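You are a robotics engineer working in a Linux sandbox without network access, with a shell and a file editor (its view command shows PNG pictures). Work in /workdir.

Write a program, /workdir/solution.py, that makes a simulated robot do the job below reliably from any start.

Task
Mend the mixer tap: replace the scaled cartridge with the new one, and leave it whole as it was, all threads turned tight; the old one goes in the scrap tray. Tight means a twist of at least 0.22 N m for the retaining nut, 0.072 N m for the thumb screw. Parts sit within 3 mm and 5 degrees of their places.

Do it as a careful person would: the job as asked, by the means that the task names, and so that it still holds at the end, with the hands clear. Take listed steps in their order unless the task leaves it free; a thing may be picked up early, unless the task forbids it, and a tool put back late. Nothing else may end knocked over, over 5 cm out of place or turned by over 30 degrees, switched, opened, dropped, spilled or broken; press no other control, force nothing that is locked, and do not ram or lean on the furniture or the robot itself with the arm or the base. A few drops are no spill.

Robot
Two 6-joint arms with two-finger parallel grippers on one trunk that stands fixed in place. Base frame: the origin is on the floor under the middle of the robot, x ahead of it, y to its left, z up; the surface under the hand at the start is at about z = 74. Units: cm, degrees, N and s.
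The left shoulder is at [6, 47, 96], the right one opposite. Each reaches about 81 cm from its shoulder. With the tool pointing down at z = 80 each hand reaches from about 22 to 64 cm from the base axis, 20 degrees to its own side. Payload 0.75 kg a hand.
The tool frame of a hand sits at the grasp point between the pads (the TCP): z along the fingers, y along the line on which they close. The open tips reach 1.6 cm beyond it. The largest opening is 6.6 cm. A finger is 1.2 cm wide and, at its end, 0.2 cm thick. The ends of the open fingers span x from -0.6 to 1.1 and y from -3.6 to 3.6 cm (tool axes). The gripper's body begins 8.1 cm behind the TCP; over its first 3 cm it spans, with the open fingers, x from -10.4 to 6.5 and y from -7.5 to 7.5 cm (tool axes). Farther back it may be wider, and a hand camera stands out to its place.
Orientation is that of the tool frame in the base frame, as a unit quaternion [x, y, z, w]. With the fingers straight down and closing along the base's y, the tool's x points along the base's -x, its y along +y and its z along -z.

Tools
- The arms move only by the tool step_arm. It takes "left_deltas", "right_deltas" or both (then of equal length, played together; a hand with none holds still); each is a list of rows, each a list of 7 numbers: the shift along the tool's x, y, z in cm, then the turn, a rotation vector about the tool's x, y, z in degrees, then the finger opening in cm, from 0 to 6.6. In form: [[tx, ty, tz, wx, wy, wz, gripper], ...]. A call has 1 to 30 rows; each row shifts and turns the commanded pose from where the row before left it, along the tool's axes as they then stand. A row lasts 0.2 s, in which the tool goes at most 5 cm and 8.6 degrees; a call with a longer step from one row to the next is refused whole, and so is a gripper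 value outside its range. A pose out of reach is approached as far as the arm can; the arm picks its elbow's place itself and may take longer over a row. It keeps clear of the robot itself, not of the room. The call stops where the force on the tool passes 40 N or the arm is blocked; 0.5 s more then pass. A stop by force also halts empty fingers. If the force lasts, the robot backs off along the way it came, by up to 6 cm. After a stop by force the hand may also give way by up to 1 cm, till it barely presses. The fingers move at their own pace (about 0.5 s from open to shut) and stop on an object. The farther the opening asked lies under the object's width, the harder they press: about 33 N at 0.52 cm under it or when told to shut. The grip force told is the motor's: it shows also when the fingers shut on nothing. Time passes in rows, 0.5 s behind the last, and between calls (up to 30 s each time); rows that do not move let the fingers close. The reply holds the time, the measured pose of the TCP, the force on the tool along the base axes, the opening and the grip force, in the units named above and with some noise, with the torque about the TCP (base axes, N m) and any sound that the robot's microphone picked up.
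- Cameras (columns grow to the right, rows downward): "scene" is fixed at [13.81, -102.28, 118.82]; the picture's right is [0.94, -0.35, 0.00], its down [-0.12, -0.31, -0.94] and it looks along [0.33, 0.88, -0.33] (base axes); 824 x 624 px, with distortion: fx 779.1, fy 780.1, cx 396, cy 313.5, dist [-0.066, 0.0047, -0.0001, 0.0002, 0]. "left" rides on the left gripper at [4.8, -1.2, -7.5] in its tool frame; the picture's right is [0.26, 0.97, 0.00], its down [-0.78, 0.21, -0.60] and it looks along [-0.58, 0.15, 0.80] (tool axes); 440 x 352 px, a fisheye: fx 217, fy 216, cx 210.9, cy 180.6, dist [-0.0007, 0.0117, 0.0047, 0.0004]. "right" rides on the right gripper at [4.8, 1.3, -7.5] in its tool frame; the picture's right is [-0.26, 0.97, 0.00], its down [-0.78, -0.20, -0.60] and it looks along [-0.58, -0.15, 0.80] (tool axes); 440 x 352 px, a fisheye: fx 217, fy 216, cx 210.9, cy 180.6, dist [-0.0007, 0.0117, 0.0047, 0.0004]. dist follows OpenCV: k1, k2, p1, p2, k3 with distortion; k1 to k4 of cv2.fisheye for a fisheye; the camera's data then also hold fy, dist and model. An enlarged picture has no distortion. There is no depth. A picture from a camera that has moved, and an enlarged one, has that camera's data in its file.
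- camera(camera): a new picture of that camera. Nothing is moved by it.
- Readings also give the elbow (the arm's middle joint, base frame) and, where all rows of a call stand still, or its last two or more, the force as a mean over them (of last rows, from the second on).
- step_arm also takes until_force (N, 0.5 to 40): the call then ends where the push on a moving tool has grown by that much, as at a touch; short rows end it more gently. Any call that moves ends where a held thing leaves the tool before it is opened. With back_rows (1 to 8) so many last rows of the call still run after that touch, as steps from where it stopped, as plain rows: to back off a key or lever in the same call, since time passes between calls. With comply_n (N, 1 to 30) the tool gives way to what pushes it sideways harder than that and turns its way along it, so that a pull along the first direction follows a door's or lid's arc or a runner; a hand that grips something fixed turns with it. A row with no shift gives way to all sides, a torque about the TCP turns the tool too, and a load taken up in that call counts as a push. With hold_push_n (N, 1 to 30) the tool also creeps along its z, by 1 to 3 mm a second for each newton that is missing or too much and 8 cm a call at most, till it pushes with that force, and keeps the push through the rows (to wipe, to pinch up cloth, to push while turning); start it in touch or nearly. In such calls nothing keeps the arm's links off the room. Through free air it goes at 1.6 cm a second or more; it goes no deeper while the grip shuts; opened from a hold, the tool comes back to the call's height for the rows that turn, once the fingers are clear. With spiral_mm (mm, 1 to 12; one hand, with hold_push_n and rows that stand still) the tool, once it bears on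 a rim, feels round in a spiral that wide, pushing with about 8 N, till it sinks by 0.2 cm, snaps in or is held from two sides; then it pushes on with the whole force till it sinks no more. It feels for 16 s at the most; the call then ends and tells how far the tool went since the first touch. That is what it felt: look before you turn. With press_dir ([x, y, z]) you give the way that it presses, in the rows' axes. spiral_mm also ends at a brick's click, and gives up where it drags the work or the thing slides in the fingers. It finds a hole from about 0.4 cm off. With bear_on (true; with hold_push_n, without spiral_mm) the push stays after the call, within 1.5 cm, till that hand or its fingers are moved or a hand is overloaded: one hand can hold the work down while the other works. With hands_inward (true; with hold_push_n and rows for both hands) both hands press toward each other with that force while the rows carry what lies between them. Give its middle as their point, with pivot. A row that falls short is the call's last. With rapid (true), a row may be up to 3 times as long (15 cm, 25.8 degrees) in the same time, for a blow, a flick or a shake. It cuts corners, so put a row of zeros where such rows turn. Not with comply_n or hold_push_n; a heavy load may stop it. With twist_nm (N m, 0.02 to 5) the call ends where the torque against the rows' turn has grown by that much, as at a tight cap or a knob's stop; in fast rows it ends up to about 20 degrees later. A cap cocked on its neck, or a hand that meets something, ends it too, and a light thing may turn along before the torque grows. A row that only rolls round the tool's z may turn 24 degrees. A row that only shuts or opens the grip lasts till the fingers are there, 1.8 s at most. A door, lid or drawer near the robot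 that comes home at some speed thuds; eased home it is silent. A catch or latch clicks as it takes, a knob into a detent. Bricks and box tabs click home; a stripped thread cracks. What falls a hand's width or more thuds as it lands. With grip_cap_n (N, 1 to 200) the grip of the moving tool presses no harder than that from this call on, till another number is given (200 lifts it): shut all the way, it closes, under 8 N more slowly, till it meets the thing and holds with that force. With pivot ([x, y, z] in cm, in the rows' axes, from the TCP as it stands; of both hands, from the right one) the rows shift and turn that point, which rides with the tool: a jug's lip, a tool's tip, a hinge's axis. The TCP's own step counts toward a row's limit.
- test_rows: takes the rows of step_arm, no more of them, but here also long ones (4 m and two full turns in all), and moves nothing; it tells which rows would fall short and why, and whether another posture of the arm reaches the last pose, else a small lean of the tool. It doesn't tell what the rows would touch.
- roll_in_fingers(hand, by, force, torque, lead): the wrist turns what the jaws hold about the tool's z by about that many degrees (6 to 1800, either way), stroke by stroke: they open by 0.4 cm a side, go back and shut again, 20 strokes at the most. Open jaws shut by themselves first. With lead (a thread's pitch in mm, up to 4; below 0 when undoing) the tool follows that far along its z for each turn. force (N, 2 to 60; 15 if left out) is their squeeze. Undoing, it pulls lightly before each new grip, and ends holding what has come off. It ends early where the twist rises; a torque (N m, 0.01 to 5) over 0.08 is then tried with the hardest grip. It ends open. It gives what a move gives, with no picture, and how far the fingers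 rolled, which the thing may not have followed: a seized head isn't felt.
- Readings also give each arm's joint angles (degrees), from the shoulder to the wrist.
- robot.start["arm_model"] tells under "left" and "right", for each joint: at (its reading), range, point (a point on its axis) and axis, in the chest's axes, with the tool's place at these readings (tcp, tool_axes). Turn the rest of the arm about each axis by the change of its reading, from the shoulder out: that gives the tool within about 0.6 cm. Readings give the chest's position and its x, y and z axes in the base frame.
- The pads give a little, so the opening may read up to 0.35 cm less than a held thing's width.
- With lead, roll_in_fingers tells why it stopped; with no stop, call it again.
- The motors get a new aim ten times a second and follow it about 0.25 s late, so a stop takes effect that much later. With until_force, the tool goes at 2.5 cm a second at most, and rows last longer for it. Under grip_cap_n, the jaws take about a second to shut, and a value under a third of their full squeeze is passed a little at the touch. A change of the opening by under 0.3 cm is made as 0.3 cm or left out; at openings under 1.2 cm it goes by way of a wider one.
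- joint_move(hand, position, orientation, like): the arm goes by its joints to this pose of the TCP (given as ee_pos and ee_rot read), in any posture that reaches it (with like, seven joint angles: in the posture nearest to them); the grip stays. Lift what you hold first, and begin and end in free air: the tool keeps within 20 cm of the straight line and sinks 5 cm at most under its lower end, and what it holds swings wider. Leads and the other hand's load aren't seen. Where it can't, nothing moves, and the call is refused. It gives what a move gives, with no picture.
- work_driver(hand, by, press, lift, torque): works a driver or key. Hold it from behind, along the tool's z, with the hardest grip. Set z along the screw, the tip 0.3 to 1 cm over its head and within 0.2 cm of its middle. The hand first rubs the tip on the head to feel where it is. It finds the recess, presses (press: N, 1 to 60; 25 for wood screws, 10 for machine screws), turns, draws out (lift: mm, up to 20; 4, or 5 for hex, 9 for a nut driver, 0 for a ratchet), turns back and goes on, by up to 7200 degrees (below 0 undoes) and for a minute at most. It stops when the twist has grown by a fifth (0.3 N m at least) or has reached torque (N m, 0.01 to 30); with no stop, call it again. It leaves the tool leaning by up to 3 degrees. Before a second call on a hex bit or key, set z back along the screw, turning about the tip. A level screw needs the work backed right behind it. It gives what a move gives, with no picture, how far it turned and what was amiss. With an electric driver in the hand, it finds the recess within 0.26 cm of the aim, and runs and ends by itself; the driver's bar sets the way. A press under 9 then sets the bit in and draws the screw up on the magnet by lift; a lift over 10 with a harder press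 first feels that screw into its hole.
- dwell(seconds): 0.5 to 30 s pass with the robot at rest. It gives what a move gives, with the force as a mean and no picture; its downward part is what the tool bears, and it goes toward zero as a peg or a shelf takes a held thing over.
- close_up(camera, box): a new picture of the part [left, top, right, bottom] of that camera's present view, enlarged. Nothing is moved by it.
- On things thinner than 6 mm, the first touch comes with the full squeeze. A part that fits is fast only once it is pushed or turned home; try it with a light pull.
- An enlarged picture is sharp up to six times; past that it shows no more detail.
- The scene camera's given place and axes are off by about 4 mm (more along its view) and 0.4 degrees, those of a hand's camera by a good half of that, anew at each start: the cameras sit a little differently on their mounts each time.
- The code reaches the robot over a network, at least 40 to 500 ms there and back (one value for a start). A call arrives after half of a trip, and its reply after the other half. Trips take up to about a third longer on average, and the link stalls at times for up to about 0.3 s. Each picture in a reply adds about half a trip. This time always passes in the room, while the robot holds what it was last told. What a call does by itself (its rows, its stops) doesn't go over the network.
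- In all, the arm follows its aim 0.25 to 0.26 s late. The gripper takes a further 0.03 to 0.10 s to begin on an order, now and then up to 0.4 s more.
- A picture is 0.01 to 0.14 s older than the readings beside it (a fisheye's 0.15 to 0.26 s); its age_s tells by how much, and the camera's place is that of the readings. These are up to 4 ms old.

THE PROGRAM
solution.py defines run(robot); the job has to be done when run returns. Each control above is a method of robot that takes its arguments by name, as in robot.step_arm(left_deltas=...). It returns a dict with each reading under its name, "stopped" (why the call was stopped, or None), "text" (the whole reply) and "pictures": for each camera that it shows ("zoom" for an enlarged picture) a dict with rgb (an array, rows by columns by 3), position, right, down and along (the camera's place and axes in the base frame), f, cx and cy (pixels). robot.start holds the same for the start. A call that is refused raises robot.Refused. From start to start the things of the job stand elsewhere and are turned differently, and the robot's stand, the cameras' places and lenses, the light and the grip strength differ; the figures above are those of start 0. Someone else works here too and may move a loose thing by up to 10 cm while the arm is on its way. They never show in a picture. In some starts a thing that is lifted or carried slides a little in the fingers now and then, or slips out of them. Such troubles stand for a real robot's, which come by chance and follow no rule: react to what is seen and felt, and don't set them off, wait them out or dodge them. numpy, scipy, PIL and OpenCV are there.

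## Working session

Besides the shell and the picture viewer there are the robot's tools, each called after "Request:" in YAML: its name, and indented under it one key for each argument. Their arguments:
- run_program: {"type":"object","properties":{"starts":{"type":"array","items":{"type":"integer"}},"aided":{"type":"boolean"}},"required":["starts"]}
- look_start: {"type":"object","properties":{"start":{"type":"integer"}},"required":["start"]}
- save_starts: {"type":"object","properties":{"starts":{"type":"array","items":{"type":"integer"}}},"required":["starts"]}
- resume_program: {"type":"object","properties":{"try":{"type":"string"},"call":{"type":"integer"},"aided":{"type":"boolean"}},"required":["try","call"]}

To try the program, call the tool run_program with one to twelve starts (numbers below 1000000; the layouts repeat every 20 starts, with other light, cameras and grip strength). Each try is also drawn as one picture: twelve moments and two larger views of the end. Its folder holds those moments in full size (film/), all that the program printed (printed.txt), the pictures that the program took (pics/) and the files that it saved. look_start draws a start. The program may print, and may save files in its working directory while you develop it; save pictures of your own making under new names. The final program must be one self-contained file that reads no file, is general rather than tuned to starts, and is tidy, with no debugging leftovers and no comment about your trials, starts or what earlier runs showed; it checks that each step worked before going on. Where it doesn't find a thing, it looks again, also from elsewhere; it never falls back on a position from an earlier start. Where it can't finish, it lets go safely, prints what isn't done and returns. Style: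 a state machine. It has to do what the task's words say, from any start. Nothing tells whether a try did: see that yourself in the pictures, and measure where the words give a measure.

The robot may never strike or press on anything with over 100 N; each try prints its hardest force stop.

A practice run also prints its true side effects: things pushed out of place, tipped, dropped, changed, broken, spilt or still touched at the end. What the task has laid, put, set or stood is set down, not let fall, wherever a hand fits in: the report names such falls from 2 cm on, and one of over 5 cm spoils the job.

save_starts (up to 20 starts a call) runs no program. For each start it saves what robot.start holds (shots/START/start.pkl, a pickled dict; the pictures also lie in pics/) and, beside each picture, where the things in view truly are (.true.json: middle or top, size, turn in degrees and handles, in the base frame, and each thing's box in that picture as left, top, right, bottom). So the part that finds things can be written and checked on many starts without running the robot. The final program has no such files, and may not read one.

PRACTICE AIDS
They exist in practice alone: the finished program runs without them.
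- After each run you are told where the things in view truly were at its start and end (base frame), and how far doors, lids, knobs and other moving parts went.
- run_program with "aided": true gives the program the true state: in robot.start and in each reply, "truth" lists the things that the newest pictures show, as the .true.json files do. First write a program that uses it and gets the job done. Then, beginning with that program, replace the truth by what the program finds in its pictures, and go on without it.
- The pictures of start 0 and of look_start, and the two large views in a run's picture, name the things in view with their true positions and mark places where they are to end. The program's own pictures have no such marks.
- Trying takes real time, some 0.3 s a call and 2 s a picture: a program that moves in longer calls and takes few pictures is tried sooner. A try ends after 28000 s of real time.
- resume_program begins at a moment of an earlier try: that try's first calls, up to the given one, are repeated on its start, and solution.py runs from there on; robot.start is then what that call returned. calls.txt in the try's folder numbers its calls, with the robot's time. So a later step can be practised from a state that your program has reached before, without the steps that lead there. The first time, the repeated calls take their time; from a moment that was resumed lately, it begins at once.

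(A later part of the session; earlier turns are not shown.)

```bash
cd /workdir/dev; cat src/70_job.py
```

```text
# ---------------------------------------------------------------- the job

class Setback(Exception):
    """A step did not work."""
    cost = 5


class NotFound(Setback):
    """A thing was looked for everywhere, in vain."""
    cost = 30


class Thread(NamedTuple):
    turns: int           # from where it catches to its seat
    pitch: float
    pace: float          # degrees a row for running it in
    snug: float          # rise of the twist that tells that it is home
    step: float          # degrees at a time for tightening it
    steps: int           # over so many of those the twist is read
    tight: float         # the mean twist that leaves it well over the one asked for

    @property
    def length(self):
        return self.turns * self.pitch


class Part(NamedTuple):
    seat: float          # height of its foot over the table when it is fitted
    depth: float         # how far it slides on from the first touch to its seat
    hold: float          # height of the TCP over its foot
    width: float         # opening of the fingers on it
    rolls: tuple = ()    # headings of the hand against its own; any, if none is given
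    thread: Thread = None
    press: float = 0     # opening of the fingertips that press it on, if it snaps on
    room: float = 1.6    # how much wider the fingers open to get round it
    spare: float = 0     # how much higher it can be held, where there is no room beside it
    righted: str = None  # what a fallen part becomes when it is turned up by a quarter turn or less


def fallen(hold, width, righted, spare=0):
    return Part(0, 0, hold, width, (-90, 90), spare=spare, righted=righted)


FALLEN = {
    "old on its side": fallen(2.45, 2.3, None, 0.7),
    "new on its side": fallen(2.45, 2.3, "new", 0.7),
    "nut on its head": fallen(1.8, 4.6, "nut on edge"),
    "nut on edge": fallen(3.35, 4.6, "nut"),
    "dome on its head": fallen(2.8, 5.16, "dome on edge"),
    "dome on edge": fallen(3.65, 5.16, "dome"),
    "cover on its head": fallen(1.75, 2.3, "cover on edge"),
    "cover on edge": fallen(2.2, 2.3, "cover"),
    "lever on its back": fallen(2.3, 4.0, "lever on end"),
    "lever on end": fallen(2.7, 4.0, "lever"),
    "screw on its head": fallen(1.8, 1.45, "screw on its side"),
    "screw on its side": fallen(1.8, 1.45, "screw"),
    "screw aslant": fallen(1.9, 1.45, "screw"),
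    "screw on its tip": fallen(2.8, 1.45, "screw"),
}
UNSTEADY = ("screw", "lever on end")    # no part comes to rest like that by itself
CARTRIDGE = Part(10.4, 3.0, 6.7, 0.95, (90, 0, 180, -90))
PARTS = FALLEN | {
    "old": CARTRIDGE,
    "new": CARTRIDGE,
    "nut": Part(12.5, 1.4, 1.9, 4.6, thread=Thread(3, 0.2, 5.5, 0.1, 2.5, 3, 0.4)),
    "dome": Part(12.4, 1.7, 1.9, 5.16, press=3.1),
    "lever": Part(15.2, 1.8, 2.0, 4.0, (90,), spare=1.15),
    "screw": Part(17.5, 1.0, 1.85, 1.45, thread=Thread(4, 0.075, 11, 0.06, 4.0, 8, 0.09), room=1.25),
    "cover": Part(17.5, 0.9, 1.9, 2.3, press=0.6),
}
AS_FOUND = ["old", "nut", "dome", "lever", "screw", "cover"]
MENDED = ["new"] + AS_FOUND[1:]
HOLDER = 1.3
SEATED = np.array([0.02, 0.02, 0.03, 0.2, 0.2, 1.5])


def rests(part):
    """The names of the ways in which a part can come to rest."""
    return [name for name in PARTS if name.split()[0] == part]


class Grip(NamedTuple):
    roll: float          # heading of the hand
    lean: float = 0      # toward its camera
    rise: float = 0      # over the part's usual hold


class Cell:
    """The two arms among the things on the table: where they may go, and how they find, take and set down a thing."""
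    HIGH = 102.0
    SAG = np.array([0.3, 0.3, 0.3, 1.5, 1.5, 1.0])    # how differently the wrist may give when the hand leans

    def __init__(self, robot):
        self.belief = Belief()
        self.sight = Sight(self.belief)
        self.right, self.left = Arm(robot, self.belief, "right"), Arm(robot, self.belief, "left")
        self.stack = list(AS_FOUND)
        self.aside = {"new"}
        self.grip = Grip(0)
        self.flaws = 0      # how many reasons there are not to fit the held part as it is held
        self.proud = 0.0    # how far the top part stands over its seat
        self.swings = itertools.cycle((70, -70, 0))

    def pose(self, name):
        return self.belief.pose(name)

    def held(self, arm):
        return next((name for name in self.sight.things if self.belief.parent[name] == arm.side), None)

    def found(self, part):
        return next((name for name in rests(part) if name in self.sight.things), None)

    def safe_height(self, arm, way, near=11):
        """How high the TCP has to be to pass over everything near the points of a way."""
        name, height = self.held(arm), TABLE_Z
        hang = 1.6 if name is None else apply(self.belief.local[name], SHAPES[name].corners)[:, 2].max() + (name == "screw")
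        for other in self.sight.things - {name}:
            corners = apply(self.pose(other), SHAPES[other].corners)
            gaps = np.linalg.norm(corners[:, None, :2] - way, axis=-1).min(axis=1)
            height = max(height, *(corners[:, 2] + 1.5 + np.select([gaps < near, gaps < near + 4], [max(hang, 1.6), -5], -99)))
        return height

    def travel(self, arm, target):
        """Goes up, across with the hand upright, and down."""
        start = arm.pose
        way = np.linspace(start[:2, 3], target[:2, 3], 30)
        height = max(start[2, 3], target[2, 3], self.safe_height(arm, way, 20 if leans(start) or leans(target) else 11))
        ends = [shift(z=height - pose[2, 3]) @ pose for pose in (start, target)]
        upright = [hand_at(pose[:3, 3], heading(pose @ DOWN)) if leans(pose) else pose for pose in ends]
        poses = [start]
        for pose in (ends[0], *upright, ends[1]):
            if norm(to_twist(invert(poses[-1]) @ pose) * [1, 1, 1, 0.2, 0.2, 0.2]) > 0.3:
                poses += arm.line(pose, poses[-1])
        arm.follow(poses[1:] + arm.line(target, poses[-1]), rest=1)
        self.belief.loosen(arm.side, self.SAG * leans(target))
        self.check_move(arm)

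    def forget(self, name):
        """Keeps only the last place of a thing, so that it is looked for anew."""
        self.sight.things.discard(name)
        self.belief.put(name.split()[0], None, self.pose(name), np.zeros(6))

    def missing(self, name, what="is not where it was"):
        if name not in self.stack:
            self.forget(name)
        return Setback(f"the {name} {what}")

    def check_move(self, arm):
        name = self.held(arm)
        if name and arm.width < PARTS[name].width - 0.45:
            raise self.missing(name, "left the fingers")
        if arm.stopped:
            raise Setback(f"the {arm.side} arm was stopped: {arm.stopped}")

    def confirm(self, arm, *names, also=()):
        if not self.sight.look(arm, *names, also=also):
            raise self.missing(names[0])

    def back_off(self, arm):
        """Gets a hand straight up out of whatever it was doing."""
        if self.held(arm) is None:
            arm.grip(min(arm.OPEN, arm.width + 1.6))
        if arm.pose[2, 3] < self.HIGH - 4:
            arm.creep(0.6, 10)
            self.withdraw(arm, 6)

    def park(self, arm):
        arm.opening = arm.opening if self.held(arm) else arm.OPEN
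        self.travel(arm, hand_at((30, 0.75 * arm.chain.shoulder[1], self.HIGH + 2), 0))

    def view_from(self, arm, point, height, roll, back=0.0):
        """Brings the camera over a point, with the TCP at that height if that is safe; an empty hand stands `back` from it."""
        arm.opening, back = (arm.opening, 0.0) if self.held(arm) else (arm.OPEN, back)
        pose = hand_at((*point[:2], height), roll) @ shift(x=0.2 * (height - point[2]) - 4 + back)
        self.travel(arm, shift(z=max(0.0, self.safe_height(arm, pose[None, :2, 3]) - height)) @ pose)

    def arm_for(self, name, place):
        """The arm that is to go for a part at a place, with the other one out of its way."""
        arms = (self.left, self.right) if name in rests("old") else (self.right, self.left)
        arm, other = sorted(arms, key=lambda arm: max(2.5, arm.lack(hand_at((*place[:2, 3], 84), 0))))
        self.park(other)
        return arm

    def vantages(self, ground):
        """Places to look at, from the origin of `ground` outward, each with a swing for the hand."""
        yield ground, 0
        for offset in ((0, 0), *ring(13, 6), *ring(25, 10)):
            spot = shift(*offset) @ ground
            inward = np.clip(spot[0, 3], NEAR_X + 6, FAR_X - 7) - spot[0, 3]
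            if abs(inward) < 8 and self.outlying(spot[:3, 3]) < 14:
                yield shift(inward) @ spot, next(self.swings)

    def hunt(self, arm, ground, name):
        for spot, swing in self.vantages(ground):
            if spot is ground or arm.lack(hand_at(spot[:3, 3] + (0, 0, 20), 0)) < 4:
                self.view_from(arm, spot[:3, 3], 100, arm.bearing(spot) + swing)
                if self.sight.search(arm, arm.picture(), spot, 24, name):
                    return
        raise NotFound(f"the {name} was not found")

    def outlying(self, point):
        """How far a point lies outside the ground between the tap and the trays, which is sure to be table."""
        feet = [apply(self.pose(name), SHAPES[name].corners)[:, :2] for name in ("tray", "scrap")]
        sides = ConvexHull(np.vstack([*feet, apply(self.pose("tap"), SHAPES["plate"].corners)[:, :2]])).equations
        return max(sides @ (*point[:2], 1))

    def last_place(self, name, level):
        return shift(*self.pose(name)[:2, 3], TABLE_Z + level) @ turn(z=heading(self.pose(name)))

    def find_tray(self):
        """Finds the parts tray, the screw's holder in one of its corners, and the parts that have been put aside in it."""
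        arm, sight = self.right, self.sight
        places = {name: self.belief.pose(name, "holder") for name in self.aside & sight.things}
        sight.things -= {"holder", *places}
        self.hunt(arm, self.last_place("tray", 0), "tray")

        def trial(angle):
            sight.enter("holder", "tray", turn(z=angle) @ shift(8.5, 8.5, FLOOR), sight.STANDING * [0.2, 0.2, 1, 1, 1, 1])
            for name, place in places.items():
                sight.enter(name, "holder", place, SEATED * 2 if name == "screw" else sight.STANDING * [0.5, 0.5, 1, 1, 1, 2])
            return sight.fit(arm, view, "holder")
        for swing in (60, -60, 140, 0):
            view = sight.enlarge(arm, "tray")
            if sight.best([partial(trial, angle) for angle in (0, 90, 180, 270)], 0.55):
                break
            self.view_from(arm, self.pose("tray")[:3, 3], 94, arm.bearing(self.pose("tray")) + swing)
        else:
            raise self.missing("tray", "shows no holder")
        for name in ("holder", *places):
            self.belief.attach(name, None, np.zeros(6))
        if "new" in self.aside - sight.things:
            sight.search(arm, view, self.pose("tray") @ shift(z=FLOOR), 17, "new")

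    def lies_on(self, name, base):
        return np.all(np.abs(self.belief.pose(name, base)[:2, 3]) < SHAPES[base].corners[:, :2].max(axis=0))

    def find_part(self, part):
        """Finds a part that has been moved or dropped, however it has come to rest."""
        if part in self.aside:
            self.aside.remove(part)
            self.view_from(self.right, self.pose("tray")[:3, 3], 98, self.right.bearing(self.pose("tray")))
            self.confirm(self.right, "tray")
        for spot, swing in self.vantages(self.last_place(part, FLOOR / 2)):
            arm = self.arm_for(part, spot)
            self.view_from(arm, spot[:3, 3], 94, arm.bearing(spot) + swing)
            if self.sight.search_part([(arm, self.sight.around(arm, spot[:3, 3], 10))], spot, 14, part) and self.identify(part):
                return
        raise NotFound(f"the {part} was not found")

    def identify(self, part):
        """Makes out how a part rests, in pictures from two sides, and tells whether it is truly there."""
        name, size, looks = self.found(part), np.ptp(SHAPES[part].corners, axis=0).max(), []
        place = self.last_place(name, FLOOR * any(self.lies_on(name, base) for base in ("tray", "scrap", "tap")))
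        arm, point = self.arm_for(part, place), place[:3, 3]
        ground = shift(*point) @ turn(z=arm.bearing(place) + 180)
        self.forget(name)
        for swing in (-60, 60, 150, 0, -140):
            self.view_from(arm, point, 89, arm.bearing(place) + swing, 6)
            view = self.sight.around(arm, point, 2.5 + size)
            if looks and self.sight.search_part([(arm, view), *looks], ground, 2.5 + size / 2, part):
                if part != "old" and self.found(part) == part and self.lies_on(part, "tray"):
                    self.aside.add(part)
                return True
            looks = [(self.sight.remember(arm), view)]
        return False

    def find_seated(self, name, base, seat):
        """Looks whether a lost part has dropped onto the tap or the holder."""
        arm, part, angle = self.right, PARTS[name], heading(self.belief.pose(name, base))
        point = self.pose(base)[:3, 3] + (0, 0, seat)
        least = 0.75 if name in ("nut", "cover") else 0.58    # what lies under these two looks much like them

        def trial(height):
            self.sight.enter(name, base, shift(z=seat + height) @ turn(z=angle), [0.12, 0.12, 0.4, 3, 3, 8])
            return self.sight.fit(arm, view, name)
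        for swing in (50, -50):
            self.view_from(arm, point, point[2] + part.depth + part.hold + 3, arm.bearing(self.pose(base)) + swing, 3)
            self.confirm(arm, base)
            view = self.sight.around(arm, point + (0, 0, part.hold - 1.5), 4 + 4 * (name == "lever"))
            heights = [self.belief.pose(name, base)[2, 3] - seat] if self.found(name) else np.arange(0, part.depth + 0.5, 0.7)
            if not self.sight.best([partial(trial, height) for height in heights], least):
                self.forget(name)
                return False
        return True

    # ------------------------------------------------------------ the tap

    def seat(self, name):
        self.sight.enter(name, "tap", shift(z=PARTS[name].seat), SEATED)

    def top(self):
        """What can be seen at the top of the tap."""
        shown = self.stack[-1:] + ["lever"] * (self.stack[-1:] in (["screw"], ["cover"]))
        return shown + ["neck"] * (len(self.stack) < 2)

    def find_tap(self, first_view=None):
        arm, sight = self.right, self.sight
        ground = self.last_place("tap", 0) if first_view is None else shift(40, -10, TABLE_Z)
        sight.things -= {"tap", "neck", *self.stack}
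        if first_view is None or not sight.search(arm, first_view, ground, 24, "plate"):
            self.hunt(arm, ground, "plate")
        self.view_from(arm, self.pose("plate")[:3, 3] + (0, 0, 18), self.HIGH - 1, arm.bearing(self.pose("plate")))
        view = sight.enlarge(arm, "plate", room=4)
        sight.search(arm, view, self.pose("plate"), 6, "plate")
< truncated lines 307-560 >
...go of a threaded part, swings the last joint back above it, and grips it again."""
        self.belief.local[name] = shift(z=PARTS[name].seat + np.clip(self.proud, 0, PARTS[name].thread.length))
        arm.grip(self.opening_for(name))
        arm.nudge(shift(z=1.2) @ self.grip_as_turned(arm, name), 1.6)
        arm.roll(last_joint - arm.joints[5])
        self.check_move(arm)
        self.belief.loosen("tap", [0.04, 0.04, 0, 0, 0, 0.3])
        self.sight.look(arm, "tap", name)
        self.close_on(arm, name)

    def stroke(self, arm, name, angle, **options):
        before = arm.joints[5]
        arm.roll(np.clip(before + angle, -arm.SWING, arm.SWING) - before, **options)
        self.proud -= PARTS[name].thread.pitch * (arm.joints[5] - before) / 360

    def unscrew(self, arm, name):
        """Undoes the gripped part, stroke by stroke, until a light pull lifts it."""
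        thread = PARTS[name].thread
        for _ in range(2 * thread.turns + 2):
            self.stroke(arm, name, -360)
            self.check_move(arm)
            if self.proud > thread.length + thread.pitch / 8:
                self.belief.local[name] = shift(z=PARTS[name].seat + thread.length)
                self.belief.loosen(name, [0.03, 0.03, 0.1, 0.5, 0.5, 0])
                if self.pull(arm, name, 6):
                    return
            self.regrip(arm, name, arm.SWING)
        raise Setback(f"the {name} does not come off")

    def screw_in(self, arm, name):
        """Runs the gripped part down its thread, stroke by stroke, and tightens it."""
        thread = PARTS[name].thread
        for _ in range(2 * thread.turns + 6):
            arm.send([[0, 0, 0.12, 0, 0, 0]])
            angle = 360 * self.proud / thread.pitch + 30 if self.proud > 0 else 120
            self.stroke(arm, name, angle, step=thread.pace, twist_nm=thread.snug)
            if self.proud < thread.pitch / 12 and self.tighten(arm, name):
                return
            self.regrip(arm, name, -arm.SWING)
        raise Setback(f"the {name} does not get tight")

    def tighten(self, arm, name):
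        """Turns a part on in small steps, reading the twist at rest after each, and tells whether it got tight."""
        thread, twists = PARTS[name].thread, []
        self.regrip(arm, name, min(arm.joints[5], 100))
        for count in range(1, 17):
            arm.send([[0, 0, 0, 0, 0, thread.step], np.zeros(6), np.zeros(6)])
            twists.append(arm.torque[2])
            if count >= thread.steps and np.mean(twists[-thread.steps:]) > thread.tight:
                return True
            if count > 8 and np.mean(twists[-4:]) < 0.5 * thread.tight:
                break
        return False

    def press_home(self, arm, name):
        """Presses a part on from above with the fingertips, until it is heard to snap."""
        top = self.pose(name)[:3, 3] + (0, 0, SHAPES[name].corners[:, 2].max() + 1.6)
        touch = hand_at(top, heading(arm.pose @ DOWN)) @ shift(x=-0.35)
        arm.go(shift(z=1.2) @ touch, pace=0.8)
        arm.settle(shift(z=0.9) @ touch, 1.6, 0.25)
        arm.grip(PARTS[name].press)
        if arm.width > PARTS[name].press + 0.3:
            raise Setback(f"the fingertips catch the {name}")
        arm.settle(shift(z=0.7) @ touch, 1.6, 0.08)
        if arm.creep(-1.6, 4, touch, 1.6):
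            raise Setback(f"the fingertips do not meet the {name}")
        for force in (12, 20, 26, 31):
            arm.press(force)
            if arm.heard.rfind("snap") > arm.heard.rfind("pop"):
                return
        raise Setback(f"the {name} does not snap on")

    def inspect(self, arm, name):
        """Checks, from other sides too if need be, that the last part sits in its place."""
        for swing in (50, -50, None):
            if self.sight.look(arm, name, also=["new"] * (name in ("nut", "dome"))):
                return
            if swing:
                self.travel(arm, self.over_tap(PARTS[name].seat + PARTS[name].hold + 4.5, swing))
                self.sight.look(arm, "tap")
        self.stack.pop()
        raise self.missing(name, "is not in its place")

    def lever_angle(self, arm):
        """Measures how far the lever, which has some play on its stem, is turned from the spout."""
        self.belief.loosen("lever", [0, 0, 0, 0, 0, 3])
        self.travel(arm, hand_at(self.pose("tap")[:3, 3] + (0, 0, 23), heading(self.pose("tap")) + 90))
        self.confirm(arm, "tap", "lever")
        if not self.sight.look(arm, "lever"):
            raise Setback("the lever was not made out")
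        return heading(self.belief.pose("lever", "tap"))


class Job:
    """The state machine: each state does one step, checks it, and names the next."""
    PATIENCE = 140    # a step costs 1 of it, a setback more

    def __init__(self, robot):
        self.cell = Cell(robot)
        self.calibrated = self.scrapped = self.loose = False
        self.patience = self.PATIENCE

    def run(self):
        state = self.survey
        while state:
            state = self.attempt(state)

    def attempt(self, state):
        try:
            return state()
        except Setback as setback:
            print(f"{state.__name__}: {setback}")
            self.patience -= setback.cost
            return self.recover

    def recover(self):
        cell = self.cell
        for arm in (cell.right, cell.left):
            cell.back_off(arm)
        return self.resume

    def resume(self):
        """Finds what has gone missing, and goes on from where things stand."""
        cell = self.cell
        self.patience -= 1
        if self.patience < 0:
            return self.give_up
        if "tap" not in cell.sight.things:
            cell.park(cell.left)
            cell.find_tap()
        if not self.calibrated:
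            return self.calibrate
        if not {"tray", "holder", "scrap"} <= cell.sight.things:
            return self.survey_trays
        if self.lost():
            return self.retrieve
        if cell.held(cell.left) in rests("old"):
            return self.scrap
        if cell.held(cell.left) or cell.held(cell.right) in rests("old"):
            return self.hand_over
        if cell.held(cell.right):
            return self.put_aside if cell.flaws or "old" in cell.stack else self.fit
        if self.fallen():
            return self.stand_up
        if self.loose:
            return self.fasten
        if cell.proud or "old" in cell.stack:
            return self.take_off
        return self.take_over if not self.scrapped else self.straighten if cell.stack == MENDED else self.fetch

    def lost(self):
        return [part for part in MENDED + ["old"] * (not self.scrapped) if not self.cell.found(part)]

    def fallen(self):
        return [name for name, part in FALLEN.items() if part.righted and name in self.cell.sight.things]

    def take(self, name, roll=None):
        """Picks a loose part up, with the other arm if its own does not reach it, and tells which arm has it."""
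        cell, place = self.cell, self.cell.pose(name)
        arm = cell.arm_for(name, place)
        if arm is cell.left:
            cell.view_from(arm, place[:3, 3] + (0, 0, 6), 90, arm.bearing(place))
            cell.sight.look(arm, "tap", arm.side)
        cell.pick_up(arm, name, arm.bearing(place) if roll is None else roll)
        return arm

    def retrieve(self):
        cell, part = self.cell, self.lost()[0]
        cell.park(cell.left)
        next_up = (MENDED if self.scrapped else AS_FOUND)[len(cell.stack):][:1]
        if [part] == next_up and cell.lies_on(part, "tap") and cell.find_seated(part, "tap", PARTS[part].seat):
            cell.stack.append(part)
            cell.proud = max(0.01, cell.belief.pose(part, "tap")[2, 3] - PARTS[part].seat)
        elif part == "screw" and cell.find_seated(part, "holder", HOLDER):
            cell.belief.attach(part, None, np.zeros(6))
            cell.aside.add(part)
        else:
            cell.find_part(part)
            self.scrapped |= part == "old" and cell.lies_on(cell.found(part), "scrap")
            cell.park(cell.left)
        return self.resume

    def stand_up(self):
        """Takes a fallen part with the hand leaning, so that leaning the other way turns it up.

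        Where the hand has no room to lean, it only moves the part to a place where it has.
        """
        cell, name = self.cell, self.fallen()[0]
        if self.take(name, heading(cell.pose(name)) - 90) is cell.right and cell.can_right(name, cell.belief.local[name]):
            cell.regard_as(cell.right, name, PARTS[name].righted)
        return self.resume

    def survey(self):
        cell, arm = self.cell, self.cell.right
        cell.belief.put("tray", None, shift(40, -42, TABLE_Z) @ turn(z=-90), np.ones(6))
        cell.belief.put("new", "tray", np.eye(4), np.ones(6))
        cell.belief.put("scrap", None, shift(38, 20, TABLE_Z), np.ones(6))
        cell.belief.put("tap", None, shift(40, -10, TABLE_Z), np.ones(6))
        cell.sight.search(arm, arm.lens, cell.pose("tray"), 22, "tray")
        cell.park(cell.left)
        cell.find_tap(arm.lens)
        return self.calibrate

    def calibrate(self):
        self.cell.calibrate()
        self.calibrated = True
        return self.survey_trays

    def survey_trays(self):
        cell = self.cell
        if "scrap" not in cell.sight.things:
            cell.hunt(cell.left, cell.last_place("scrap", 0), "scrap")
            cell.park(cell.left)
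        if not {"tray", "holder"} <= cell.sight.things:
            cell.find_tray()
        return self.resume

    def take_off(self):
        cell, arm = self.cell, self.cell.right
        name, part = cell.stack[-1], PARTS[cell.stack[-1]]
        cell.approach(arm, name, arm.bearing(cell.pose("tap")) - arm.SWING + 8 if part.thread else heading(cell.pose("tap")) + 90)
        cell.close_on(arm, name)
        if part.thread and cell.proud < part.thread.length + 0.4:
            cell.unscrew(arm, name)
        elif not cell.pull(arm, name, 15):
            raise Setback(f"the {name} does not come off")
        cell.stack.pop()
        cell.proud = 0.0
        cell.lift(arm, name, part.depth + 0.7)
        return self.resume

    def put_aside(self):
        cell, arm = self.cell, self.cell.right
        name = cell.held(arm)
        if name == "screw" and cell.flaws < 2:
            _, roll = cell.free_place(arm, name, [cell.pose("holder")[:3, 3] + (0, 0, HOLDER + 1)], -90)
            cell.mount(arm, name, "holder", HOLDER, roll, 0.0)
            cell.let_go(arm, name)
            cell.aside.add(name)
            cell.withdraw(arm, 3)
            cell.confirm(arm, name)
        elif name == "screw":
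            cell.put_in(arm, name, "tray")
            cell.identify(name)
        else:
            cell.put_in(arm, name, "tray")
            cell.aside |= {name} - set(FALLEN)
        return self.resume

    def hand_over(self):
        """Only the left arm reaches the scrap tray, and only the right one the parts tray: a part is set down between them."""
        cell = self.cell
        giver, taker = (cell.right, cell.left) if cell.held(cell.right) else (cell.left, cell.right)
        name = cell.held(giver)
        points = [np.array([x, y, TABLE_Z]) for x in np.arange(NEAR_X + 3, FAR_X - 6) for y in range(-12, 13)
                  if giver.lack(hand_at((x, y, 84), 0)) < 0 and cell.outlying((x, y)) < 1.5]

        def merit(point):
            return -0.5 * max(-2, cell.outlying(point)) - 3 * max(0, taker.lack(hand_at(point + (0, 0, 10), 0)))
        cell.set_down(giver, name, cell.upright(name, *cell.free_place(giver, name, points, taker.bearing(shift(35, 0)), merit)))
        cell.park(giver)
        return self.resume

    def take_over(self):
        self.take(self.cell.found("old"))
        return self.resume

    def scrap(self):
        cell, arm = self.cell, self.cell.left
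        cell.put_in(arm, cell.held(arm), "scrap")
        self.scrapped = True
        cell.park(arm)
        return self.resume

    def fetch(self):
        name = MENDED[len(self.cell.stack)]
        self.take(name, 0 if PARTS[name].rolls else -90)
        return self.resume

    def fit(self):
        cell, arm = self.cell, self.cell.right
        name, tap = cell.held(arm), cell.pose("tap")
        part = PARTS[name]
        roll = arm.bearing(tap) if part.thread else heading(tap) + 90
        arm.heard = ""
        cell.mount(arm, name, "tap", part.seat, roll, part.thread.length if part.thread else 0.15 * bool(part.press))
        cell.belief.attach(name, "tap", np.zeros(6))
        cell.stack.append(name)
        cell.proud, self.loose = part.thread.length if part.thread else 0.0, True
        return self.fasten

    def fasten(self):
        cell, arm = self.cell, self.cell.right
        name = cell.stack[-1]
        part = PARTS[name]
        cell.seat(name)
        if arm.opening > 0:
            cell.approach(arm, name, arm.bearing(cell.pose("tap")))
            cell.close_on(arm, name)
        if part.thread:
            cell.screw_in(arm, name)
        arm.grip(cell.opening_for(name))
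        if part.press:
            cell.press_home(arm, name)
        cell.proud, self.loose = 0.0, False
        cell.withdraw(arm, 1.5 if part.press else 3.5)
        arm.grip(cell.opening_for(name))
        cell.inspect(arm, name)
        return self.resume

    def straighten(self):
        cell, arm = self.cell, self.cell.right
        for _ in range(3):
            angle = cell.lever_angle(arm)
            if abs(angle) < 2.5:
                return self.finish
            cell.approach(arm, "lever", heading(arm.pose @ DOWN))
            cell.close_on(arm, "lever")
            arm.roll(angle, 2)
            arm.grip(cell.opening_for("lever"))
            cell.belief.local["lever"] = cell.belief.local["lever"] @ turn(z=-angle)
            cell.withdraw(arm, 3.5)
        if abs(cell.lever_angle(arm)) > 4:
            raise Setback("the lever does not stay in line with the spout")
        return self.finish

    def finish(self):
        for arm in (self.cell.right, self.cell.left):
            self.cell.park(arm)

    def give_up(self):
        """Sets down what the hands hold, gets them clear, and tells what is left to do."""
        cell = self.cell
        for arm, place in ((cell.right, "tray"), (cell.left, "scrap")):
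            with contextlib.suppress(Setback):
                cell.back_off(arm)
                if cell.held(arm):
                    cell.put_in(arm, cell.held(arm), place)
            with contextlib.suppress(Setback):
                cell.park(arm)
        done = [name for name in cell.stack[:len(cell.stack) - (self.loose or cell.proud > 0)] if "old" not in cell.stack]
        print("Not done:", *["the old cartridge is not in the scrap tray;"] * (not self.scrapped),
              "not fitted:", ", ".join(name for name in MENDED if name not in done))


def run(robot):
    Job(robot).run()
```

```bash
cd /workdir/dev; sed -n 305,562p src/70_job.py
```

```text
        view = sight.enlarge(arm, "plate", room=4)
        sight.search(arm, view, self.pose("plate"), 6, "plate")
        sight.things.remove("plate")
        plate = self.pose("plate")

        def trial(angle):
            sight.sighted(arm, "tap", plate @ turn(z=angle), 0.4)
            sight.enter("neck", "tap", shift(z=12.4), SEATED / 4)
            for name in self.stack:
                self.seat(name)
            return sight.fit(arm, view, "tap") + (sight.fit(arm, view, "lever", 0.3) if "lever" in self.stack else 0.5)
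        angles = (0, 90, 180, 270) if "lever" in self.stack else [90 * round(heading(invert(plate) @ ground) / 90)]
        if not sight.best([partial(trial, angle) for angle in angles], 1.2):
            raise Setback("the tap was not made out")

    def over_tap(self, height, swing):
        tap = self.pose("tap")
        return hand_at(tap[:3, 3] + (0, 0, height), self.right.bearing(tap) + swing)

    def calibrate(self):
        """Looks at the tap with the hand turned several ways, which tells the errors of the arm and its camera."""
        arm = self.right
        for height, swing in ((25, -40), (24, -130), (23, 130), (22.5, 40)):
            self.travel(arm, self.over_tap(height, swing))
            self.confirm(arm, "tap", self.top()[0], "right", also=self.top()[1:])
            self.sight.look(arm, *self.top())

    def sight_tap(self, arm):
        self.confirm(arm, "tap", self.top()[0], also=self.top()[1:])

    # ------------------------------------------------------------ taking and setting down

    def opening_for(self, name):
        return min(Arm.OPEN, PARTS[name].width + PARTS[name].room)

    def grip_pose(self, name, grip):
        """The tool's pose round a part; the pads' middle lies a little to the camera's side of the tool's axis."""
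        pads = apply(self.pose(name), (0, 0, PARTS[name].hold - 1.2 + grip.rise + grip.lean / 240))
        return hand_at(pads, grip.roll) @ turn(y=-grip.lean) @ shift(-0.35 * (grip.lean > 0 or name in FALLEN), 0, -1.2)

    def grip_as_turned(self, arm, name):
        return self.grip_pose(name, self.grip._replace(roll=heading(arm.pose @ DOWN)))

    def room(self, arm, pose, width, *ignored):
        """How much room the hand has on its way down to a pose, and in its wrist, which can lean only sideways."""
        swing, points = abs(arm.wrist_turn(pose)), apply(pose, hand_points(round(width, 1)))
        wrist = min(4 - abs(swing - 95) / 10, 1 - arm.lack(pose)) if leans(pose) else 4 - 8 * (swing > arm.SWING + 1)
        return min(wrist, self.sight.clearance(np.vstack([points + (0, 0, up) for up in (0, 3, 6)]), *ignored))

    def can_right(self, name, in_hand):
        """Whether a fallen part that lies so in the hand can be turned up without leaning the hand too far."""
        righted = PARTS[name].righted
        return righted is not None and (in_hand @ SHAPES[name].rest @ invert(SHAPES[righted].rest))[2, 2] < -0.62

    def choose_grip(self, arm, name, wanted, manners):
        """A grip in one of the manners (lean and rise): with room for the hand, plain if it may be, near the wanted heading."""
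        rolls = [heading(self.pose(name)) + roll for roll in PARTS[name].rolls] or wanted + np.arange(0, 360, 30)
        beneath = [name, "holder", "tap", "neck", *self.stack] if name in self.stack else [name, "holder"]
        options = []
        for grip in (Grip(roll, *manner) for roll in rolls for manner in manners):
            pose = self.grip_pose(name, grip)
            room = self.room(arm, pose, self.opening_for(name), *beneath)
            gain = 1000 * min(room, 1.0) + 600 * self.can_right(name, invert(pose) @ self.pose(name))
            options.append((gain - 300 * (grip.lean > 0) - grip.lean - 100 * grip.rise - abs(wrap(grip.roll - wanted)), room, grip))
        _, room, self.grip = max(options)
        if room < -0.05:
            raise self.missing(name, "leaves the hand no room")

    def approach(self, arm, name, wanted):
        """Brings the open fingers round a thing, looking at it on the way."""
        part = PARTS[name]

        def over(height):
            return shift(z=height) @ self.grip_pose(name, self.grip)
        self.choose_grip(arm, name, wanted, [(0, 0)] if name in self.stack else [(0, 0), (0, part.spare), (30, 0), (48, 0)])
        arm.opening, lean = self.opening_for(name), self.grip.lean
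        self.travel(arm, over(3.5 + (name in self.stack)))
        if name in self.stack:
            self.sight_tap(arm)
            self.sight.look(arm, name)
        elif not (self.sight.orient if part is CARTRIDGE else self.sight.look)(arm, name):
            raise self.missing(name)
        self.choose_grip(arm, name, wanted if part.rolls and not lean else self.grip.roll, [self.grip[1:]])
        miss = arm.miss(arm.feasible(over(0), 1.6), 1.6)
        if lean and norm(miss[3:]) > 45:
            self.travel(arm, over(3.5))
        if norm(miss[:2]) > 0.4 or abs(miss[5]) > 5 or lean:
            arm.go(over(3 - lean / 48), pace=1, rest=1)
            self.check_move(arm)
            self.sight.look(arm, name)
        arm.go(over(0.2), pace=0.6)
        self.check_move(arm)

    def close_on(self, arm, name):
        """Centres the open fingers on a thing, and shuts them."""
        if not arm.settle(self.grip_as_turned(arm, name), 1.6):
            raise self.missing(name, "does not let the fingers round it")
        arm.grip(0)
        if not -0.35 < arm.width - PARTS[name].width < 0.22:
            width = arm.width
            arm.grip(self.opening_for(name))
            raise self.missing(name, f"is not what the fingers shut on: that is {width} cm wide")

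    def hold(self, arm, name):
        """Notes that a thing now rides between the fingers."""
        self.flaws = int(any(self.grip[1:]) or name in FALLEN or self.pose(name)[2, 2] < 0.99)
        self.belief.attach(name, arm.side, np.zeros(6))
        self.belief.loosen(name, self.sight.in_fingers(name, [0.03, 0.15, 0.03, 0.4, 0.6, 2]))
        local = self.belief.local[name]
        pad = shift(z=PARTS[name].hold - 1.4 + self.grip.rise)
        row = local[:3, :3][1] @ carry(pad)[:3] / 0.02
        self.belief.update(name, arm.side, np.outer(row, row), -row * (local @ pad)[1, 3] / 0.02)

    def sight_held(self, arm, name, also=()):
        self.check_move(arm)
        return self.sight.look(arm, name, also=also) or self.sight.look(arm, name)

    def pull(self, arm, name, force):
        """Takes hold of the gripped part and raises it a little, unless it is fast."""
        before = self.belief.snapshot()
        self.hold(arm, name)
        free = arm.creep(0.5, force, spin=-12 * bool(PARTS[name].press))
        if not free:
            self.belief.restore(before)
            arm.grip(0)
        return free

    def lift(self, arm, name, height):
        arm.go(shift(z=height) @ arm.pose, pace=0.4, rest=1)
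        self.sight_held(arm, name)

    def pick_up(self, arm, name, roll):
        self.approach(arm, name, roll)
        self.close_on(arm, name)
        if not self.pull(arm, name, 15):
            raise Setback(f"the {name} is stuck")
        self.aside.discard(name)
        self.lift(arm, name, 1.8 if name == "screw" else 1.2)

    def regard_as(self, arm, name, other):
        """Goes on with the held part under the name of another way to rest."""
        self.sight.enter(other, name, SHAPES[name].rest @ invert(SHAPES[other].rest), np.zeros(6))
        self.belief.attach(other, arm.side, np.zeros(6))
        self.sight.things.remove(name)
        return other

    def placing(self, name, pose):
        """The tool's pose that puts the held thing at `pose`."""
        return pose @ invert(self.belief.local[name])

    def upright(self, name, point, roll):
        """The pose of the held thing, standing at a point, in which the hand has that heading."""
        return shift(*point) @ turn(z=roll - heading(self.placing(name, np.eye(4)) @ DOWN))

    def set_down(self, arm, name, pose):
        tip = self.belief.local[name][2, 3]
        self.travel(arm, self.placing(name, shift(z=2.5) @ pose))
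        self.sight_held(arm, name)
        arm.go(self.placing(name, shift(z=0.7) @ pose), pace=0.5)
        arm.settle(self.placing(name, shift(z=0.5) @ pose), tip, 0.25)
        self.check_move(arm)
        if arm.creep(-1.8, 3, tip=tip):
            raise Setback(f"the {name} did not come to stand")
        self.belief.know(name, None, pose, [np.inf, np.inf, 0.08, np.inf, np.inf, np.inf])
        self.let_go(arm, name)
        self.belief.loosen(name, [0.05, 0.05, 1, 10, 10, 0.5])
        self.belief.know(name, None, shift(z=pose[2, 3] - self.pose(name)[2, 3]) @ shift(*self.pose(name)[:3, 3])
                         @ turn(z=heading(self.pose(name))), [np.inf, np.inf, 0.02, 0.05, 0.05, np.inf])
        self.withdraw(arm, 3.5)
        self.confirm(arm, name)

    def let_go(self, arm, name):
        self.belief.attach(name, None, np.full(6, 0.05))
        arm.grip(min(arm.OPEN, arm.width + PARTS[name].room))

    def withdraw(self, arm, height):
        arm.go(shift(z=height) @ arm.pose, pace=0.8, rest=1)

    def free_place(self, arm, name, points, roll, merit=lambda point: 0):
        """Among the points, where the held thing has room, and the hand now and for righting it, and `merit` is highest."""
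        def worth(place):
            pose = self.upright(name, *place)
            hand = self.placing(name, pose)
            room = min(self.room(arm, hand, arm.width + 1.6), self.sight.clearance(apply(pose, body)))
            if PARTS[name].righted:
                room = min(room, self.room(arm, pose @ righting, arm.width + 1.6))
            return 30 * min(room, 1.2) + 4 * min(room, 3.5) + merit(place[0])
        body = np.vstack([SHAPES[name].corners, SHAPES[name].corners * (0.4, 0.4, 1)])
        righting = hand_at((0, 0, PARTS[name].hold - 1), -90) @ turn(y=-48) @ shift(z=-1.2)
        sideways = arm.bearing(shift(*np.mean(points, axis=0))) + np.array([-110, -80, 80, 110])
        return max(itertools.product(points, sideways if self.grip.lean or PARTS[name].righted else [roll]), key=worth)

    def put_in(self, arm, name, tray):
        """Stands the held part on a free spot in a tray."""
        name = self.regard_as(arm, name, "screw on its tip") if name == "screw" else name
        roll = -90 if tray == "tray" else arm.bearing(self.pose(tray))
        self.view_from(arm, self.pose(tray)[:3, 3], 92, roll)
        self.sight_held(arm, name)
        self.confirm(arm, tray)
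        x, y, _ = SHAPES[tray].corners.max(axis=0) - 3.5
        points = apply(self.pose(tray), [(x * i / 6, y * j / 6, FLOOR) for i in range(-6, 7) for j in range(-6, 7)])
        place = self.free_place(arm, name, points, roll, lambda point: -0.1 * norm(point - self.pose("tap")[:3, 3]))
        self.set_down(arm, name, self.upright(name, *place))

    # ------------------------------------------------------------ fitting and threads

    def mount(self, arm, name, base, seat, roll, rest):
        """Lowers the held part onto the axis of `base` until it is `rest` cm over its seat."""
        part = PARTS[name]
        beneath = self.top() if base == "tap" else [base]
        over_stem = base == "tap" and name in ("nut", "dome")
        clear = CARTRIDGE.seat + SHAPES["new"].corners[:, 2].max() - seat if over_stem else part.depth
        spin = heading(invert(self.pose(base)) @ self.upright(name, (0, 0, 0), roll))
        if part.rolls:
            spin = wrap(heading(self.belief.pose("new", base)), 90) if name == "lever" else 180 * round(spin / 180)

        def tool(height):
            return self.placing(name, self.pose(base) @ shift(z=seat + height) @ turn(z=spin))

        def height():
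            return self.belief.pose(name, base)[2, 3] - seat

        def check_held(*also):
            if not self.sight_held(arm, name, also):
                self.flaws += 1
                raise Setback(f"the {name} sits askew in the fingers")
        self.travel(arm, shift(*3.5 * turn(z=heading(tool(0) @ DOWN))[:3, 0]) @ tool(clear + 2.5))
        check_held()
        self.confirm(arm, *(["tap", beneath[0]] if base == "tap" else beneath))
        self.sight.look(arm, *beneath)
        arm.go(tool(clear + 1.5), pace=1, rest=1)
        check_held()
        arm.go(tool(clear + 0.8), pace=0.5)
        if over_stem:
            arm.settle(tool(clear + 0.5), 1.6, 0.12)
            arm.go(tool(part.depth + 0.8), pace=0.4, rest=1)
            check_held(*beneath)
        tip = self.belief.local[name][2, 3] + (name == "screw")
        home = rest + min(0.35, (part.depth - rest) / 2)
        for attempt, offset in enumerate([(0, 0), *ring(0.08, 4), *ring(0.16, 6)]):
            aim = shift(*offset) @ tool(0)
            arm.settle(shift(z=(height() if attempt else part.depth) + 0.3) @ aim, tip, 0.04)
            if norm(arm.miss(shift(z=height()) @ aim, tip)[:2]) > 0.3:
                break
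            if arm.creep(max(rest, part.depth - 0.7) - height() - 0.1, 5, aim, tip):
                if height() > rest + 0.9:
                    arm.go(shift(z=rest + 0.6 - height()) @ arm.pose, pace=0.3)
                arm.creep(rest - height() - 0.5, 5, tip=tip)
            self.check_move(arm)
            if height() < home:
                return
        self.flaws += 1
        raise Setback(f"the {name} does not go on")

    def regrip(self, arm, name, last_joint):
        """Lets go of a threaded part, swings the last joint back above it, and grips it again."""
        self.belief.local[name] = shift(z=PARTS[name].seat + np.clip(self.proud, 0, PARTS[name].thread.length))
        arm.grip(self.opening_for(name))
```

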